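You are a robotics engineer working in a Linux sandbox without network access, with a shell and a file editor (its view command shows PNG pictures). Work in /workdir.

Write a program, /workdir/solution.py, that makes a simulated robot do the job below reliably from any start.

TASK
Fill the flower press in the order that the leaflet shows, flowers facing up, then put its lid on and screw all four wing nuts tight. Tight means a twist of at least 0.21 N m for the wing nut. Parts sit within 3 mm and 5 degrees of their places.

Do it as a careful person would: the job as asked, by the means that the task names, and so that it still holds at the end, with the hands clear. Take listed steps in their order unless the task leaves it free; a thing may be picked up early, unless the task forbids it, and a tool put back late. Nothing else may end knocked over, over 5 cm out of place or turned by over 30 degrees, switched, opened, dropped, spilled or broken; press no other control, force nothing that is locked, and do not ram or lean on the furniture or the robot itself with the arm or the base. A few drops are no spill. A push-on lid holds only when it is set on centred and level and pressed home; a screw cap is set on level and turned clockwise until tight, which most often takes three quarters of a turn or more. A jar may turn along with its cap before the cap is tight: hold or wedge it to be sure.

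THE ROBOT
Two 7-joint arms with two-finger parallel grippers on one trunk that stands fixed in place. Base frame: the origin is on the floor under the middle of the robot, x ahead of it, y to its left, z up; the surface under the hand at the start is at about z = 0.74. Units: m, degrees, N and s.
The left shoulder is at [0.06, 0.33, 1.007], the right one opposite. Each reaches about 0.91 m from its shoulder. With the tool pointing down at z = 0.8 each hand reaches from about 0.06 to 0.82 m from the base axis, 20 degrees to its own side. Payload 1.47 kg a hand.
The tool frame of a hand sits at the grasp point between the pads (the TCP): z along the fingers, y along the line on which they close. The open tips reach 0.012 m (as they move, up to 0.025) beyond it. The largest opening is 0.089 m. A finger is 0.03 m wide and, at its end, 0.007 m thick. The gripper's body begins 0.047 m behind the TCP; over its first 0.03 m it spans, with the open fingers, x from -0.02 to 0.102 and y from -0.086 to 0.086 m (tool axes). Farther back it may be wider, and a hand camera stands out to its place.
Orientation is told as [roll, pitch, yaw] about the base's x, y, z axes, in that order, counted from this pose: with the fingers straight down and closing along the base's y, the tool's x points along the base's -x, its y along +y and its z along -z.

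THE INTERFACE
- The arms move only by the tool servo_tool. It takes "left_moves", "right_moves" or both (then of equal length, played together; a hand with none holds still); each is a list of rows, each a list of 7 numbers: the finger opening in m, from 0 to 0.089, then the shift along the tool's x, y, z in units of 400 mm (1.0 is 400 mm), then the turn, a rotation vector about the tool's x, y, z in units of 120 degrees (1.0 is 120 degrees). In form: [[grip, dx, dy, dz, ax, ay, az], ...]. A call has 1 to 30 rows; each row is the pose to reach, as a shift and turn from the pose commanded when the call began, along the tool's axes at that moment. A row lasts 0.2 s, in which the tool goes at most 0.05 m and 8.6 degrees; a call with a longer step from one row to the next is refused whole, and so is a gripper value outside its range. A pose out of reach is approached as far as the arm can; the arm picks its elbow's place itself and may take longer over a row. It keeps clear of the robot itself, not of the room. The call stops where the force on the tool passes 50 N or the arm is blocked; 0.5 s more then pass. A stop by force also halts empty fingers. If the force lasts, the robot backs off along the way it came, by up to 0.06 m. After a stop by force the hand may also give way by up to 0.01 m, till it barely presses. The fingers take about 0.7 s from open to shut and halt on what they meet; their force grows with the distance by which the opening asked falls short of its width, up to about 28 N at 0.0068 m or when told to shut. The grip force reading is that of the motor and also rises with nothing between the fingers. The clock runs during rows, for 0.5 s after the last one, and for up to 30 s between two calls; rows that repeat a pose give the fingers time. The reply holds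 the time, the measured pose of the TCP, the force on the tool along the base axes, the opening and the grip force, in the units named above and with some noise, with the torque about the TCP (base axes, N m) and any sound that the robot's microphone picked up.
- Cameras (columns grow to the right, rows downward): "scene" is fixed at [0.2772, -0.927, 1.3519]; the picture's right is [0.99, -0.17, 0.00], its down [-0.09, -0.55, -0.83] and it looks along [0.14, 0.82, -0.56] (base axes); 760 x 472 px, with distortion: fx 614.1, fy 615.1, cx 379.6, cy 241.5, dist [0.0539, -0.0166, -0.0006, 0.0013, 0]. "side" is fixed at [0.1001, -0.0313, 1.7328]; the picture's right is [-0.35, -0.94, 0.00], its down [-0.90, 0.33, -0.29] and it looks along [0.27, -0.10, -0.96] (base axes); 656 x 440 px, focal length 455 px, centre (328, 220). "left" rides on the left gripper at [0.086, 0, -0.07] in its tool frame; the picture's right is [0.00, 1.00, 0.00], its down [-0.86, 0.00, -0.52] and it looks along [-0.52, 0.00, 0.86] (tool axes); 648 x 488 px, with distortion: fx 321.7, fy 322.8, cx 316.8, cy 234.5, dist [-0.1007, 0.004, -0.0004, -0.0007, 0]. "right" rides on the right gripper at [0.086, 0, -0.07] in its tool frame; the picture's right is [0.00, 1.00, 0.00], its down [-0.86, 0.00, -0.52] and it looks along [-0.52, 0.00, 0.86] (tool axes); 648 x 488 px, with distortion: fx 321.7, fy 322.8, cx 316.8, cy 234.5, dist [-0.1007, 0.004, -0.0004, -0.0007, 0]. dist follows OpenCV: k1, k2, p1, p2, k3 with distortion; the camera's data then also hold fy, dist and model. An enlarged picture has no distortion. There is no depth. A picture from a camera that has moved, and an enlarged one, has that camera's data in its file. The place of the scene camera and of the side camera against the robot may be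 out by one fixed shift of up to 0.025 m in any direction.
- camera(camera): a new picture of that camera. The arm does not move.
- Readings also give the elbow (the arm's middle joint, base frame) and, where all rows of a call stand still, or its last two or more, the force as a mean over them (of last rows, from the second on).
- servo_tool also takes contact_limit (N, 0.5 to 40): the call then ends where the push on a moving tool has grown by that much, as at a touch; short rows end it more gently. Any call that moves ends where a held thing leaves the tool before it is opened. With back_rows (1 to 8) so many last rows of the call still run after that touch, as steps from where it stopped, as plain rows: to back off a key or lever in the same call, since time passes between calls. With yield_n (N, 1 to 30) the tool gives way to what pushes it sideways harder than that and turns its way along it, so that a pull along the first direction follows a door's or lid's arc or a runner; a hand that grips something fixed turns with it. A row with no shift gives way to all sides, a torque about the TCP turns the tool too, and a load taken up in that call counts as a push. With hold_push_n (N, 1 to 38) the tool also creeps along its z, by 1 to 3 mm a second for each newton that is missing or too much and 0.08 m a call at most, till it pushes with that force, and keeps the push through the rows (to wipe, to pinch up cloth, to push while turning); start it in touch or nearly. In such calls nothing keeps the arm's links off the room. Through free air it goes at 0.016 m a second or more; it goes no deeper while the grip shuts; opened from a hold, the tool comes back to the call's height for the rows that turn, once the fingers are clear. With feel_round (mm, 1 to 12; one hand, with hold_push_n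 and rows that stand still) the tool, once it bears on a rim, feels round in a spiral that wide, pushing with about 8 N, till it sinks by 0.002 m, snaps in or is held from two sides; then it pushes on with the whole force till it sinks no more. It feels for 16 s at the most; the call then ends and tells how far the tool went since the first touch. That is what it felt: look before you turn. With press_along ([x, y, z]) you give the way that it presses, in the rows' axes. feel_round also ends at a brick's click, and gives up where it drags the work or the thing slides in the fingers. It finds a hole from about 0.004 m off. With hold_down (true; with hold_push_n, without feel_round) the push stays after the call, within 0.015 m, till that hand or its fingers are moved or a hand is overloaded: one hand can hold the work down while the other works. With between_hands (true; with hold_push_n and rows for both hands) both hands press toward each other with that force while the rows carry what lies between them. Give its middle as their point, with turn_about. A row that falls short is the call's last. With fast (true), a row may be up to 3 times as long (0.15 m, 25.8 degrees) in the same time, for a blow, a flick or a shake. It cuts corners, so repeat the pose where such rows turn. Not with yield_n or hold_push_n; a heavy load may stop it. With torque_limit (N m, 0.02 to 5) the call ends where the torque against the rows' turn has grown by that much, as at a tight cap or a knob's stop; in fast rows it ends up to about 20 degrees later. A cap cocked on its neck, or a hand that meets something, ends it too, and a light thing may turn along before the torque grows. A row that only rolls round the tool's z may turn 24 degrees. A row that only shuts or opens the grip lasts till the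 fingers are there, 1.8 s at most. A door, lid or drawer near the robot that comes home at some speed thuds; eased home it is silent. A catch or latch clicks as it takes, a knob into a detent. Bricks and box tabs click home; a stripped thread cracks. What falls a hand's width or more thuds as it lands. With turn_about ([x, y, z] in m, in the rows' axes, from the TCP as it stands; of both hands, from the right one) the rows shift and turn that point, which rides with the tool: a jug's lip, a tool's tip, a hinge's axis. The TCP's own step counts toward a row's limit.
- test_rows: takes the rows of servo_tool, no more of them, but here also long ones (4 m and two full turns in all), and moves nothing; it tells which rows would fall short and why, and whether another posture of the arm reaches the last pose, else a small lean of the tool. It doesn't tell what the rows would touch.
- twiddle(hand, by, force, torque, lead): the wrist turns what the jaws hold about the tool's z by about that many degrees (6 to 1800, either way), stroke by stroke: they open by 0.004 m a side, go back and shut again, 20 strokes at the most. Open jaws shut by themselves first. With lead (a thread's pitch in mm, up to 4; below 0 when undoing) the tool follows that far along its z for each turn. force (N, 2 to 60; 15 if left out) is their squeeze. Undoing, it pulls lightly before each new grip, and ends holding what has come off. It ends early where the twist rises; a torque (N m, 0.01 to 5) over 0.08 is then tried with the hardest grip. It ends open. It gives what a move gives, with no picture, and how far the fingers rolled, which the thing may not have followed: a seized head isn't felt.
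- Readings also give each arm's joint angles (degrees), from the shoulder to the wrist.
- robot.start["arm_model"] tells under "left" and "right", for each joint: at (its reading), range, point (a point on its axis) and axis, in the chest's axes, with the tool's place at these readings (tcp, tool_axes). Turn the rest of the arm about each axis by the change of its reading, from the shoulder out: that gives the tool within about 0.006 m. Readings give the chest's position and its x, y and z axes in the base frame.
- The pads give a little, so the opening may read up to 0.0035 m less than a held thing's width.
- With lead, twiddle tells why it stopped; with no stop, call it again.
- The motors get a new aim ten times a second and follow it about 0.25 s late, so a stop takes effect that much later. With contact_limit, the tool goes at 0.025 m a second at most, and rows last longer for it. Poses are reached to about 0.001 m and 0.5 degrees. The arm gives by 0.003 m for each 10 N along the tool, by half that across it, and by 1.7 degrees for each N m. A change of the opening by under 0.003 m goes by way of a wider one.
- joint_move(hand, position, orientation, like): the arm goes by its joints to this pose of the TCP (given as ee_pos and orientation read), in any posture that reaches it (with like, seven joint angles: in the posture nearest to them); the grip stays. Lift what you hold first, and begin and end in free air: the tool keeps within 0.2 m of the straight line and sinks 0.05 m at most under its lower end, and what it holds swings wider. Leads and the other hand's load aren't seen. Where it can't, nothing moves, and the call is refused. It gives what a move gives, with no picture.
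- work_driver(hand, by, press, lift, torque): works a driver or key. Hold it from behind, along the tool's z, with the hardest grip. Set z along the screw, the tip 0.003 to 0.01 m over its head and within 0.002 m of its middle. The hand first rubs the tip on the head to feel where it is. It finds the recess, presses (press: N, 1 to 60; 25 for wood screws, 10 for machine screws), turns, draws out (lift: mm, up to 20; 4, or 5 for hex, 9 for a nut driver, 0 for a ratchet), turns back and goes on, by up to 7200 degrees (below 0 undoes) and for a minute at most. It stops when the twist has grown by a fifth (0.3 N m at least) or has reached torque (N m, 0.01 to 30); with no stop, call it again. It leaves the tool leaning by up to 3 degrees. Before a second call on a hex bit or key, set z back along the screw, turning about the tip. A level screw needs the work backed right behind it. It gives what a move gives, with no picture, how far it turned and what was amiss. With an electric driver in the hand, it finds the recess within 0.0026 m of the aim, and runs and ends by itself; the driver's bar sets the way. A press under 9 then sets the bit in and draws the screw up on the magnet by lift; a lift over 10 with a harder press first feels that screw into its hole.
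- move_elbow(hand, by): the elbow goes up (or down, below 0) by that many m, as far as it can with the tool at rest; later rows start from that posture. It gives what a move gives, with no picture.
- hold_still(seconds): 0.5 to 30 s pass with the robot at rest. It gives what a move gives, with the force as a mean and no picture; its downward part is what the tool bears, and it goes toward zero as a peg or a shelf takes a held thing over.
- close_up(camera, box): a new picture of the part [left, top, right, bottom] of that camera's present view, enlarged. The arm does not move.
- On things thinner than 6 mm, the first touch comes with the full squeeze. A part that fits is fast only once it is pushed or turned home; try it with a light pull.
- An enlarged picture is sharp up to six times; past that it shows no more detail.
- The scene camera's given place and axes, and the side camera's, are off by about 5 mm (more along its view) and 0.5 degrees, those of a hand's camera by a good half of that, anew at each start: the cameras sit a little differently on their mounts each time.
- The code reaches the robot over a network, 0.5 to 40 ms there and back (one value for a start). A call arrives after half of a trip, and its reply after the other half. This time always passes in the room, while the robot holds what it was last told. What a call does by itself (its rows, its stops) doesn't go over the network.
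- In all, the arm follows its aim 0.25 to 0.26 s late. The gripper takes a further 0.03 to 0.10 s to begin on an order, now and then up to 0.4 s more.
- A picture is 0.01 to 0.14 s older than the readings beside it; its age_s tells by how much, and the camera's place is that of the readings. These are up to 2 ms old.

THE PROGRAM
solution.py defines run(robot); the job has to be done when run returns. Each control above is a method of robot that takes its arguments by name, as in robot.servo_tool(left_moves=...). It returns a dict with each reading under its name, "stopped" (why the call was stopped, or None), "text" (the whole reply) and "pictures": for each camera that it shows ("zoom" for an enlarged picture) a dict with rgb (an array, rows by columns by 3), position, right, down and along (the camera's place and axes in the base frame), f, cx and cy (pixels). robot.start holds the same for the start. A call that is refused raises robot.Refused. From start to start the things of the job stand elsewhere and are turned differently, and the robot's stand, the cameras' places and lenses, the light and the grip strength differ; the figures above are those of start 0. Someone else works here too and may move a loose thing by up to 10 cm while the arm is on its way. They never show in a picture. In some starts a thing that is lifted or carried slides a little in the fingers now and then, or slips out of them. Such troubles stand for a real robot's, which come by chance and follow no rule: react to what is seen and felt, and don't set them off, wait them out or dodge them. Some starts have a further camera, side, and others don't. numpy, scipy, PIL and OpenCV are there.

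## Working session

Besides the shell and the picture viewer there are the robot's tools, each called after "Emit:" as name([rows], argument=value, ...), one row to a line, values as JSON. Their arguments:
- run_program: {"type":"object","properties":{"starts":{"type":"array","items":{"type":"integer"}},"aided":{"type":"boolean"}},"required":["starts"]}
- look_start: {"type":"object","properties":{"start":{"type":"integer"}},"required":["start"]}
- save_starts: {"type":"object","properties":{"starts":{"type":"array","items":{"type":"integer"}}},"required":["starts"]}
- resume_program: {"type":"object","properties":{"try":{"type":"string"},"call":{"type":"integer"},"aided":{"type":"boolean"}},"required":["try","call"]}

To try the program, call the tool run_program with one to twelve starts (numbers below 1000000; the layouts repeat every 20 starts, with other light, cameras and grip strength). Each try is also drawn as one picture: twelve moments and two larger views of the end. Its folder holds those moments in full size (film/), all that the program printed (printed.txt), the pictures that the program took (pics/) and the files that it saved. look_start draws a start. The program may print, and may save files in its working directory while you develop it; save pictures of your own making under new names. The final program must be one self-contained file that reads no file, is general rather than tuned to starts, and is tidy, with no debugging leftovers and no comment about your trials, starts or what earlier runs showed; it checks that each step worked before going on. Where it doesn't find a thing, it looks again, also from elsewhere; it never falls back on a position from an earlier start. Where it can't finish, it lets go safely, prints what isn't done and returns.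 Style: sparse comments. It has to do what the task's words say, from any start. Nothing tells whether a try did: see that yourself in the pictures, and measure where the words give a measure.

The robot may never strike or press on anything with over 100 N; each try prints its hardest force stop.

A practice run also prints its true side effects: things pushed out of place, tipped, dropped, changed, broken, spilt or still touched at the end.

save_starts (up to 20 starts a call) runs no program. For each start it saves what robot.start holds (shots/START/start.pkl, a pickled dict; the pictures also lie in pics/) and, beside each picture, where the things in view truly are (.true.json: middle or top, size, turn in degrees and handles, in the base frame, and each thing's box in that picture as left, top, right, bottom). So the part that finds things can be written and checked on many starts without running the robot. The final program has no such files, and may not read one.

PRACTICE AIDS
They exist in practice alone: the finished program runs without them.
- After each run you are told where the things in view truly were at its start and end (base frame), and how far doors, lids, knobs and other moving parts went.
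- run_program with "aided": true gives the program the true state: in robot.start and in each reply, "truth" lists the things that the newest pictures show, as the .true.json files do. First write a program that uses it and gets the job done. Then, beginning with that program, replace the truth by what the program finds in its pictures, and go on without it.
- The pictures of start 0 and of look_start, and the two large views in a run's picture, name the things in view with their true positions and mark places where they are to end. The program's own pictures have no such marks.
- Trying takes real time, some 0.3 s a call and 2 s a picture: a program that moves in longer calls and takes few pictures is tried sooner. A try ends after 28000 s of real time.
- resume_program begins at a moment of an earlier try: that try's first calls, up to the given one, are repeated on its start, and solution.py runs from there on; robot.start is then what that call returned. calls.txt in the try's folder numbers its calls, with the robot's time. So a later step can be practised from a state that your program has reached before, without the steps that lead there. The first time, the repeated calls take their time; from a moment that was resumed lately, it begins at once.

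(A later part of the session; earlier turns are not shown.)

Emit:
run_program(starts=[80,81,82,84,85,86,87,89,90,91,92,103], aided=true)

```text
start 80: the program ran to its end; ended at 155 s after 87 calls; force stops 0; side effects: none; picture: runs/026_start80/film.png
truly, at the start (base frame, m): corrugated card middle [0.36, 0.14, 0.808], turned -90.0 degrees; pansy blotter middle [0.514, -0.36, 0.808], turned -90.0 degrees; corrugated card middle [0.435, 0.14, 0.808], turned -90.0 degrees; fern blotter middle [0.439, -0.5, 0.808], turned -90.0 degrees; corrugated card middle [0.51, 0.14, 0.808], turned -90.0 degrees; marigold blotter middle [0.364, -0.375, 0.808], turned -90.0 degrees; flower press lid middle [0.5, -0.017, 0.76], turned -90.0 degrees; wing nut middle [0.484, -0.317, 0.756], turned 111.0 degrees; wing nut middle [0.605, -0.035, 0.756], turned -135.0 degrees; wing nut middle [0.356, 0.052, 0.756], turned -106.0 degrees; wing nut middle [0.419, -0.291, 0.756], turned 136.0 degrees; flower press base middle [0.48, -0.185, 0.768], turned -90.0 degrees; flower press drawing board middle [0.47, -0.185, 0.75], turned -90.0 degrees; flower press leaflet middle [0.771, -0.114, 0.873], turned -92.0 degrees
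truly, at the end (base frame, m): corrugated card middle [0.36, 0.14, 0.808], turned -90.0 degrees; pansy blotter middle [0.536, -0.33, 0.759], turned -84.0 degrees; corrugated card middle [0.435, 0.14, 0.808], turned -90.0 degrees; fern blotter middle [0.439, -0.5, 0.808], turned -90.0 degrees; corrugated card middle [0.525, 0.147, 0.761], turned -56.0 degrees; marigold blotter middle [0.364, -0.375, 0.808], turned -90.0 degrees; flower press lid middle [0.5, -0.017, 0.76], turned -90.0 degrees; wing nut middle [0.484, -0.317, 0.756], turned 111.0 degrees; wing nut middle [0.605, -0.035, 0.756], turned -135.0 degrees; wing nut middle [0.356, 0.052, 0.756], turned -106.0 degrees; wing nut middle [0.419, -0.291, 0.756], turned 136.0 degrees

start 81: the program ran to its end; ended at 224 s after 120 calls; force stops 0; side effects: none; picture: runs/026_start81/film.png
truly, at the start (base frame, m): corrugated card middle [0.51, 0.24, 0.808], turned -90.0 degrees; pansy blotter middle [0.664, -0.26, 0.808], turned -90.0 degrees; corrugated card middle [0.585, 0.24, 0.808], turned -90.0 degrees; fern blotter middle [0.589, -0.4, 0.808], turned -90.0 degrees; corrugated card middle [0.66, 0.24, 0.808], turned -90.0 degrees; marigold blotter middle [0.514, -0.275, 0.808], turned -90.0 degrees; flower press lid middle [0.65, 0.083, 0.76], turned -90.0 degrees; wing nut middle [0.54, 0.308, 0.756], turned -47.0 degrees; wing nut middle [0.759, 0.092, 0.756], turned -175.0 degrees; wing nut middle [0.731, -0.151, 0.756], turned 39.0 degrees; wing nut middle [0.515, 0.035, 0.756], turned -75.0 degrees; flower press base middle [0.63, -0.085, 0.768], turned -90.0 degrees; flower press drawing board middle [0.62, -0.085, 0.75], turned -90.0 degrees
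truly, at the end (base frame, m): corrugated card middle [0.509, 0.24, 0.808], turned -90.0 degrees; pansy blotter middle [0.655, -0.149, 0.777], turned -90.0 degrees; corrugated card middle [0.596, 0.169, 0.765], turned -97.0 degrees; fern blotter middle [0.59, -0.4, 0.808], turned -90.0 degrees; corrugated card middle [0.63, -0.083, 0.758], turned -88.0 degrees; marigold blotter middle [0.515, -0.275, 0.808], turned -90.0 degrees; flower press lid middle [0.649, 0.083, 0.76], turned -90.0 degrees; wing nut middle [0.539, 0.308, 0.756], turned -47.0 degrees; wing nut middle [0.758, 0.092, 0.756], turned -174.0 degrees; wing nut middle [0.731, -0.151, 0.756], turned 39.0 degrees; wing nut middle [0.514, 0.035, 0.756], turned -75.0 degrees

start 82: the program ran to its end; ended at 149 s after 71 calls; force stops 0; side effects: none; picture: runs/026_start82/film.png
truly, at the start (base frame, m): corrugated card middle [0.41, 0.19, 0.808], turned -90.0 degrees; pansy blotter middle [0.564, -0.31, 0.808], turned -90.0 degrees; corrugated card middle [0.485, 0.19, 0.808], turned -90.0 degrees; fern blotter middle [0.489, -0.45, 0.808], turned -90.0 degrees; corrugated card middle [0.56, 0.19, 0.808], turned -90.0 degrees; marigold blotter middle [0.414, -0.325, 0.808], turned -90.0 degrees; flower press lid middle [0.55, 0.033, 0.76], turned -90.0 degrees; wing nut middle [0.414, 0.097, 0.756], turned 58.0 degrees; wing nut middle [0.346, -0.251, 0.748], turned 122.0 degrees; wing nut middle [0.352, -0.329, 0.748], turned -77.0 degrees; wing nut middle [0.652, -0.286, 0.756], turned -81.0 degrees; flower press base middle [0.53, -0.135, 0.768], turned -90.0 degrees; flower press drawing board middle [0.52, -0.135, 0.75], turned -90.0 degrees
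truly, at the end (base frame, m): corrugated card middle [0.41, 0.19, 0.808], turned -90.0 degrees; pansy blotter middle [0.551, -0.279, 0.76], turned -101.0 degrees; corrugated card middle [0.485, 0.19, 0.808], turned -90.0 degrees; fern blotter middle [0.489, -0.45, 0.808], turned -90.0 degrees; corrugated card middle [0.53, -0.136, 0.758], turned -90.0 degrees; marigold blotter middle [0.414, -0.325, 0.808], turned -90.0 degrees; flower press lid middle [0.55, 0.033, 0.76], turned -90.0 degrees; wing nut middle [0.414, 0.097, 0.756], turned 58.0 degrees; wing nut middle [0.346, -0.251, 0.748], turned 122.0 degrees; wing nut middle [0.352, -0.329, 0.748], turned -77.0 degrees; wing nut middle [0.652, -0.286, 0.756], turned -81.0 degrees; flower press base middle [0.53, -0.135, 0.768], turned -90.0 degrees; flower press drawing board middle [0.52, -0.135, 0.75], turned -90.0 degrees; flower press leaflet middle [0.822, -0.192, 0.873], turned -90.0 degrees
EXC ^^^
  File "solution.py", line 224, in move
    raise Trouble(f"the {self.name} arm did not get through: {self.stopped or 'out of reach'}")
<run_path>.Trouble: the right arm did not get through: stopped in row 12 (right hand): the held thing left the tool; the commanded pose is now the measured one

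start 84: the program ran to its end; ended at 256 s after 135 calls; force stops 0; side effects: none; picture: runs/026_start84/film.png
truly, at the start (base frame, m): corrugated card middle [0.46, 0.19, 0.808], turned -90.0 degrees; pansy blotter middle [0.615, -0.31, 0.808], turned -90.0 degrees; corrugated card middle [0.535, 0.19, 0.808], turned -90.0 degrees; fern blotter middle [0.54, -0.45, 0.808], turned -90.0 degrees; corrugated card middle [0.61, 0.19, 0.808], turned -90.0 degrees; marigold blotter middle [0.465, -0.325, 0.808], turned -90.0 degrees; flower press lid middle [0.485, 0.029, 0.76], turned 82.0 degrees; wing nut middle [0.699, 0.143, 0.756], turned -58.0 degrees; wing nut middle [0.713, -0.199, 0.756], turned 38.0 degrees; wing nut middle [0.595, 0.024, 0.756], turned -87.0 degrees; wing nut middle [0.425, -0.428, 0.756], turned 157.0 degrees; flower press base middle [0.58, -0.135, 0.768], turned -90.0 degrees; flower press drawing board middle [0.57, -0.135, 0.75], turned -90.0 degrees
truly, at the end (base frame, m): corrugated card middle [0.46, 0.19, 0.808], turned -90.0 degrees; pansy blotter middle [0.58, -0.133, 0.761], turned -91.0 degrees; corrugated card middle [0.556, 0.107, 0.763], turned -95.0 degrees; fern blotter middle [0.575, -0.387, 0.761], turned -94.0 degrees; corrugated card middle [0.581, -0.136, 0.758], turned -91.0 degrees; marigold blotter middle [0.465, -0.325, 0.808], turned -90.0 degrees; flower press lid middle [0.485, 0.029, 0.76], turned 82.0 degrees; wing nut middle [0.699, 0.143, 0.756], turned -58.0 degrees; wing nut middle [0.713, -0.199, 0.756], turned 38.0 degrees; wing nut middle [0.595, 0.024, 0.756], turned -87.0 degrees; wing nut middle [0.425, -0.428, 0.756], turned 157.0 degrees

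start 85: the program ran to its end; ended at 210 s after 113 calls; force stops 0; side effects: none; picture: runs/026_start85/film.png
truly, at the start (base frame, m): corrugated card middle [0.31, 0.19, 0.808], turned -90.0 degrees; pansy blotter middle [0.465, -0.31, 0.808], turned -90.0 degrees; corrugated card middle [0.385, 0.19, 0.808], turned -90.0 degrees; fern blotter middle [0.39, -0.45, 0.808], turned -90.0 degrees; corrugated card middle [0.46, 0.19, 0.808], turned -90.0 degrees; marigold blotter middle [0.315, -0.325, 0.808], turned -90.0 degrees; flower press lid middle [0.422, 0.032, 0.76], turned 160.0 degrees; wing nut middle [0.249, -0.15, 0.748], turned -48.0 degrees; wing nut middle [0.412, -0.272, 0.756], turned 135.0 degrees; wing nut middle [0.533, -0.324, 0.756], turned 76.0 degrees; wing nut middle [0.437, -0.521, 0.756], turned 6.0 degrees; flower press base middle [0.43, -0.135, 0.768], turned -90.0 degrees; flower press drawing board middle [0.42, -0.135, 0.75], turned -90.0 degrees; flower press leaflet middle [0.727, -0.174, 0.873], turned -92.0 degrees
truly, at the end (base frame, m): corrugated card middle [0.31, 0.19, 0.808], turned -90.0 degrees; pansy blotter middle [0.492, -0.311, 0.763], turned -99.0 degrees; corrugated card middle [0.408, 0.093, 0.765], turned -86.0 degrees; fern blotter middle [0.39, -0.45, 0.808], turned -90.0 degrees; corrugated card middle [0.43, -0.136, 0.758], turned -90.0 degrees; marigold blotter middle [0.315, -0.325, 0.808], turned -90.0 degrees; flower press lid middle [0.422, 0.032, 0.76], turned 160.0 degrees; wing nut middle [0.249, -0.15, 0.748], turned -48.0 degrees; wing nut middle [0.412, -0.272, 0.756], turned 135.0 degrees; wing nut middle [0.533, -0.325, 0.756], turned 75.0 degrees; wing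 nut middle [0.437, -0.521, 0.756], turned 6.0 degrees

start 86: the program ran to its end; ended at 253 s after 136 calls; force stops 0; side effects: none; picture: runs/026_start86/film.png
truly, at the start (base frame, m): corrugated card middle [0.41, 0.14, 0.808], turned -90.0 degrees; pansy blotter middle [0.565, -0.36, 0.808], turned -90.0 degrees; corrugated card middle [0.485, 0.14, 0.808], turned -90.0 degrees; fern blotter middle [0.49, -0.5, 0.808], turned -90.0 degrees; corrugated card middle [0.56, 0.14, 0.808], turned -90.0 degrees; marigold blotter middle [0.415, -0.375, 0.808], turned -90.0 degrees; flower press lid middle [0.459, -0.02, 0.76], turned 20.0 degrees; wing nut middle [0.6, 0.074, 0.756], turned 10.0 degrees; wing nut middle [0.624, -0.16, 0.756], turned -77.0 degrees; wing nut middle [0.359, -0.407, 0.749], turned 164.0 degrees; wing nut middle [0.557, -0.464, 0.756], turned 58.0 degrees; flower press base middle [0.53, -0.185, 0.768], turned -90.0 degrees; flower press drawing board middle [0.52, -0.185, 0.75], turned -90.0 degrees; flower press leaflet middle [0.814, -0.262, 0.873], turned -93.0 degrees
truly, at the end (base frame, m): corrugated card middle [0.41, 0.14, 0.808], turned -90.0 degrees; pansy blotter middle [0.529, -0.184, 0.761], turned -90.0 degrees; corrugated card middle [0.505, 0.071, 0.76], turned -89.0 degrees; fern blotter middle [0.532, -0.192, 0.778], turned -90.0 degrees; corrugated card middle [0.53, -0.186, 0.758], turned -90.0 degrees; marigold blotter middle [0.415, -0.375, 0.808], turned -90.0 degrees; flower press lid middle [0.459, -0.02, 0.76], turned 20.0 degrees; wing nut middle [0.6, 0.074, 0.756], turned 10.0 degrees; wing nut middle [0.624, -0.16, 0.756], turned -77.0 degrees; wing nut middle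 [0.359, -0.407, 0.749], turned 164.0 degrees; wing nut middle [0.557, -0.464, 0.756], turned 58.0 degrees

start 87: the program ran to its end; ended at 74 s after 35 calls; force stops 0; side effects: none; picture: runs/026_start87/film.png
truly, at the start (base frame, m): corrugated card middle [0.36, 0.29, 0.808], turned -90.0 degrees; pansy blotter middle [0.514, -0.21, 0.808], turned -90.0 degrees; corrugated card middle [0.435, 0.29, 0.808], turned -90.0 degrees; fern blotter middle [0.439, -0.35, 0.808], turned -90.0 degrees; corrugated card middle [0.51, 0.29, 0.808], turned -90.0 degrees; marigold blotter middle [0.364, -0.225, 0.808], turned -90.0 degrees; flower press lid middle [0.5, 0.133, 0.76], turned -90.0 degrees; wing nut middle [0.573, -0.067, 0.756], turned -81.0 degrees; wing nut middle [0.359, 0.153, 0.756], turned 71.0 degrees; wing nut middle [0.393, 0.09, 0.756], turned -135.0 degrees; wing nut middle [0.306, 0.215, 0.746], turned 96.0 degrees; flower press base middle [0.48, -0.035, 0.768], turned -90.0 degrees; flower press drawing board middle [0.47, -0.035, 0.75], turned -90.0 degrees; flower press leaflet middle [0.787, -0.02, 0.873], turned -84.0 degrees
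truly, at the end (base frame, m): corrugated card middle [0.36, 0.29, 0.808], turned -90.0 degrees; pansy blotter middle [0.514, -0.21, 0.808], turned -90.0 degrees; corrugated card middle [0.435, 0.29, 0.808], turned -90.0 degrees; fern blotter middle [0.439, -0.35, 0.808], turned -90.0 degrees; corrugated card middle [0.51, 0.29, 0.808], turned -90.0 degrees; marigold blotter middle [0.364, -0.225, 0.808], turned -90.0 degrees; flower press lid middle [0.5, 0.133, 0.76], turned -90.0 degrees; wing nut middle [0.573, -0.067, 0.756], turned -81.0 degrees; wing nut middle [0.359, 0.153, 0.756], turned 71.0 degrees; wing nut middle [0.393, 0.09, 0.756], turned -135.0 degrees; wing nut middle [0.306, 0.215, 0.746], turned 96.0 degrees; flower press base middle [0.48, -0.035, 0.768], turned -90.0 degrees; flower press drawing board middle [0.47, -0.035, 0.75], turned -90.0 degrees; flower press leaflet middle [0.787, -0.02, 0.873], turned -84.0 degrees
EXC ]
           ~~~~~~~~~^^^^^^^^^^^^^^^^^^^^^
  File "solution.py", line 1349, in g
    try: r = f(*a, **k)
             ~^^^^^^^^^
  File "solution.py", line 487, in calibrate
    raise Trouble("the base of the press is not seen clearly")
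<run_path>.Trouble: the base of the press is not seen clearly

start 89: the program ran to its end; ended at 235 s after 124 calls; force stops 0; side effects: none; picture: runs/026_start89/film.png
truly, at the start (base frame, m): corrugated card middle [0.31, 0.24, 0.808], turned -90.0 degrees; pansy blotter middle [0.464, -0.26, 0.808], turned -90.0 degrees; corrugated card middle [0.385, 0.24, 0.808], turned -90.0 degrees; fern blotter middle [0.389, -0.4, 0.808], turned -90.0 degrees; corrugated card middle [0.46, 0.24, 0.808], turned -90.0 degrees; marigold blotter middle [0.314, -0.275, 0.808], turned -90.0 degrees; flower press lid middle [0.45, 0.083, 0.76], turned -90.0 degrees; wing nut middle [0.348, 0.018, 0.756], turned -133.0 degrees; wing nut middle [0.252, 0.229, 0.745], turned -100.0 degrees; wing nut middle [0.32, 0.134, 0.756], turned 158.0 degrees; wing nut middle [0.351, -0.327, 0.756], turned -168.0 degrees; flower press base middle [0.43, -0.085, 0.768], turned -90.0 degrees; flower press drawing board middle [0.42, -0.085, 0.75], turned -90.0 degrees; flower press leaflet middle [0.719, -0.169, 0.873], turned -98.0 degrees
truly, at the end (base frame, m): corrugated card middle [0.31, 0.24, 0.808], turned -90.0 degrees; pansy blotter middle [0.484, -0.264, 0.759], turned -116.0 degrees; corrugated card middle [0.417, 0.143, 0.768], turned -113.0 degrees; fern blotter middle [0.389, -0.4, 0.808], turned -90.0 degrees; corrugated card middle [0.428, -0.085, 0.758], turned -90.0 degrees; marigold blotter middle [0.314, -0.275, 0.808], turned -90.0 degrees; flower press lid middle [0.45, 0.083, 0.76], turned -90.0 degrees; wing nut middle [0.348, 0.018, 0.756], turned -133.0 degrees; wing nut middle [0.252, 0.229, 0.745], turned -100.0 degrees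; wing nut middle [0.32, 0.134, 0.756], turned 158.0 degrees; wing nut middle [0.351, -0.327, 0.756], turned -168.0 degrees

start 90: the program ran to its end; ended at 393 s after 207 calls; force stops 0; side effects: none; picture: runs/026_start90/film.png
truly, at the start (base frame, m): corrugated card middle [0.51, 0.14, 0.808], turned -90.0 degrees; pansy blotter middle [0.665, -0.36, 0.808], turned -90.0 degrees; corrugated card middle [0.585, 0.14, 0.808], turned -90.0 degrees; fern blotter middle [0.59, -0.5, 0.808], turned -90.0 degrees; corrugated card middle [0.66, 0.14, 0.808], turned -90.0 degrees; marigold blotter middle [0.515, -0.375, 0.808], turned -90.0 degrees; flower press lid middle [0.69, -0.019, 0.76], turned 99.0 degrees; wing nut middle [0.701, -0.302, 0.756], turned -156.0 degrees; wing nut middle [0.557, -0.341, 0.756], turned -37.0 degrees; wing nut middle [0.448, -0.105, 0.748], turned -153.0 degrees; wing nut middle [0.565, -0.286, 0.756], turned 71.0 degrees; flower press base middle [0.63, -0.185, 0.768], turned -90.0 degrees; flower press drawing board middle [0.62, -0.185, 0.75], turned -90.0 degrees
truly, at the end (base frame, m): corrugated card middle [0.558, 0.101, 0.759], turned -90.0 degrees; pansy blotter middle [0.63, -0.187, 0.761], turned -92.0 degrees; corrugated card middle [0.631, -0.184, 0.763], turned -91.0 degrees; fern blotter middle [0.63, -0.184, 0.766], turned -92.0 degrees; corrugated card middle [0.631, -0.187, 0.758], turned -90.0 degrees; marigold blotter middle [0.557, -0.389, 0.761], turned -139.0 degrees; flower press lid middle [0.69, -0.019, 0.76], turned 99.0 degrees; wing nut middle [0.701, -0.302, 0.756], turned -156.0 degrees; wing nut middle [0.557, -0.341, 0.756], turned -37.0 degrees; wing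 nut middle [0.448, -0.105, 0.748], turned -153.0 degrees; wing nut middle [0.565, -0.286, 0.756], turned 71.0 degrees

start 91: the program ran to its end; ended at 158 s after 87 calls; force stops 0; side effects: none; picture: runs/026_start91/film.png
truly, at the start (base frame, m): corrugated card middle [0.51, 0.19, 0.808], turned -90.0 degrees; pansy blotter middle [0.664, -0.31, 0.808], turned -90.0 degrees; corrugated card middle [0.585, 0.19, 0.808], turned -90.0 degrees; fern blotter middle [0.589, -0.45, 0.808], turned -90.0 degrees; corrugated card middle [0.66, 0.19, 0.808], turned -90.0 degrees; marigold blotter middle [0.514, -0.325, 0.808], turned -90.0 degrees; flower press lid middle [0.65, 0.033, 0.76], turned -90.0 degrees; wing nut middle [0.53, -0.048, 0.756], turned -41.0 degrees; wing nut middle [0.576, -0.339, 0.756], turned -35.0 degrees; wing nut middle [0.448, -0.231, 0.748], turned -139.0 degrees; wing nut middle [0.477, 0.118, 0.756], turned -103.0 degrees; flower press base middle [0.63, -0.135, 0.768], turned -90.0 degrees; flower press drawing board middle [0.62, -0.135, 0.75], turned -90.0 degrees
truly, at the end (base frame, m): corrugated card middle [0.51, 0.19, 0.808], turned -90.0 degrees; pansy blotter middle [0.63, -0.157, 0.779], turned -94.0 degrees; corrugated card middle [0.585, 0.19, 0.808], turned -90.0 degrees; fern blotter middle [0.589, -0.45, 0.808], turned -90.0 degrees; corrugated card middle [0.67, 0.189, 0.761], turned -69.0 degrees; marigold blotter middle [0.514, -0.325, 0.808], turned -90.0 degrees; flower press lid middle [0.65, 0.033, 0.76], turned -90.0 degrees; wing nut middle [0.53, -0.048, 0.756], turned -41.0 degrees; wing nut middle [0.576, -0.339, 0.756], turned -35.0 degrees; wing nut middle [0.448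, -0.231, 0.748], turned -139.0 degrees; wing nut middle [0.477, 0.118, 0.756], turned -103.0 degrees

start 92: the program ran to its end; ended at 407 s after 208 calls; force stops 0; side effects: none; picture: runs/026_start92/film.png
truly, at the start (base frame, m): corrugated card middle [0.41, 0.29, 0.808], turned -90.0 degrees; pansy blotter middle [0.564, -0.21, 0.808], turned -90.0 degrees; corrugated card middle [0.485, 0.29, 0.808], turned -90.0 degrees; fern blotter middle [0.489, -0.35, 0.808], turned -90.0 degrees; corrugated card middle [0.56, 0.29, 0.808], turned -90.0 degrees; marigold blotter middle [0.414, -0.225, 0.808], turned -90.0 degrees; flower press lid middle [0.55, 0.133, 0.76], turned -90.0 degrees; wing nut middle [0.459, -0.131, 0.756], turned -52.0 degrees; wing nut middle [0.592, 0.24, 0.756], turned -115.0 degrees; wing nut middle [0.399, -0.31, 0.756], turned -7.0 degrees; wing nut middle [0.346, -0.218, 0.748], turned -24.0 degrees; flower press base middle [0.53, -0.035, 0.768], turned -90.0 degrees; flower press drawing board middle [0.52, -0.035, 0.75], turned -90.0 degrees; flower press leaflet middle [0.819, 0.064, 0.873], turned -89.0 degrees
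truly, at the end (base frame, m): corrugated card middle [0.484, 0.06, 0.778], turned -67.0 degrees; corrugated card middle [0.531, -0.037, 0.763], turned -90.0 degrees; fern blotter middle [0.531, -0.033, 0.766], turned -92.0 degrees; corrugated card middle [0.532, -0.036, 0.758], turned -91.0 degrees; marigold blotter middle [0.464, -0.188, 0.762], turned -86.0 degrees; flower press lid middle [0.552, 0.133, 0.76], turned -90.0 degrees; wing nut middle [0.46, -0.131, 0.756], turned -52.0 degrees; wing nut middle [0.594, 0.24, 0.756], turned -115.0 degrees; wing nut middle [0.4, -0.309, 0.756], turned -7.0 degrees; wing nut middle [0.346, -0.218, 0.748], turned -24.0 degrees

start 103: the program ran to its end; ended at 235 s after 123 calls; force stops 0; side effects: press fern is still touched; picture: runs/026_start103/film.png
truly, at the start (base frame, m): corrugated card middle [0.46, 0.09, 0.808], turned -90.0 degrees; pansy blotter middle [0.614, -0.41, 0.808], turned -90.0 degrees; corrugated card middle [0.535, 0.09, 0.808], turned -90.0 degrees; fern blotter middle [0.539, -0.55, 0.808], turned -90.0 degrees; corrugated card middle [0.61, 0.09, 0.808], turned -90.0 degrees; marigold blotter middle [0.464, -0.425, 0.808], turned -90.0 degrees; flower press lid middle [0.6, -0.067, 0.76], turned -90.0 degrees; wing nut middle [0.641, 0.084, 0.756], turned -68.0 degrees; wing nut middle [0.674, -0.386, 0.756], turned -90.0 degrees; wing nut middle [0.484, -0.312, 0.756], turned -54.0 degrees; wing nut middle [0.683, -0.231, 0.756], turned 164.0 degrees; flower press base middle [0.58, -0.235, 0.768], turned -90.0 degrees; flower press drawing board middle [0.57, -0.235, 0.75], turned -90.0 degrees; flower press leaflet middle [0.86, -0.294, 0.873],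 turned -87.0 degrees
truly, at the end (base frame, m): corrugated card middle [0.46, 0.09, 0.808], turned -90.0 degrees; pansy blotter middle [0.579, -0.235, 0.761], turned -92.0 degrees; corrugated card middle [0.548, 0.031, 0.766], turned -97.0 degrees; fern blotter middle [0.569, -0.342, 0.807], turned -82.0 degrees; corrugated card middle [0.581, -0.236, 0.758], turned -90.0 degrees; marigold blotter middle [0.466, -0.425, 0.808], turned -90.0 degrees; flower press lid middle [0.6, -0.067, 0.76], turned -90.0 degrees; wing nut middle [0.641, 0.084, 0.756], turned -68.0 degrees; wing nut middle [0.674, -0.386, 0.756], turned -90.0 degrees; wing nut middle [0.484, -0.312, 0.756], turned -54.0 degrees; wing nut middle [0.683, -0.231, 0.756], turned 164.0 degrees; flower press base middle [0.58, -0.235, 0.768], turned -90.0 degrees; flower press drawing board middle [0.57, -0.235, 0.75], turned -90.0 degrees; flower press leaflet middle [0.86, -0.294, 0.873], turned -87.0 degrees
EXC .move(arm.aim + 0.1 * Z)
                    ~~~~~~~~^^^^^^^^^^^^^^^^^^^^^^^^^^^^^^^^^^^^^^^^^^
  File "solution.py", line 224, in move
    raise Trouble(f"the {self.name} arm did not get through: {self.stopped or 'out of reach'}")
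<run_path>.Trouble: the right arm did not get through: out of reach
```

```bash
cd /workdir && ls && wc -l src/*.py dev/*.py
```

```text
build.sh
cal.pkl
cal2.pkl
dev
ds.py
ed.py
lg.py
log.txt
m.py
meas.py
mkcal.py
mock.py
mockall.sh
mont.py
pics
runs
shots
show.py
solution.py
src
start0
summ.py
summ2.py
t1.py
t2.py
t3.py
tb.py
tb2.py
tb3.py
tb4.py
tb5.py
tdbg.py
tdbg2.py
tdbg3.py
tl.py
tn.py
tn2.py
tn3.py
tn4.py
to1.py
to2.py
tv.py
tv1.py
tv2.py
tv3.py
tv4.py
v
   313 src/a_core.py
   341 src/b_vision.py
   599 src/c_job.py
    37 dev/d1.py
    32 dev/drop.py
    31 dev/e1.py
    56 dev/e2.py
    16 dev/e3.py
    35 dev/e4.py
    30 dev/e5.py
    53 dev/e6.py
    18 dev/e7.py
    52 dev/fake.py
    30 dev/hooks.py
    30 dev/kin.py
    51 dev/lib0.py
    83 dev/lib1.py
     2 dev/model0.py
     4 dev/opts.py
     4 dev/r1.py
    19 dev/r2.py
    75 dev/spy.py
    13 dev/why.py
  1924 total
```

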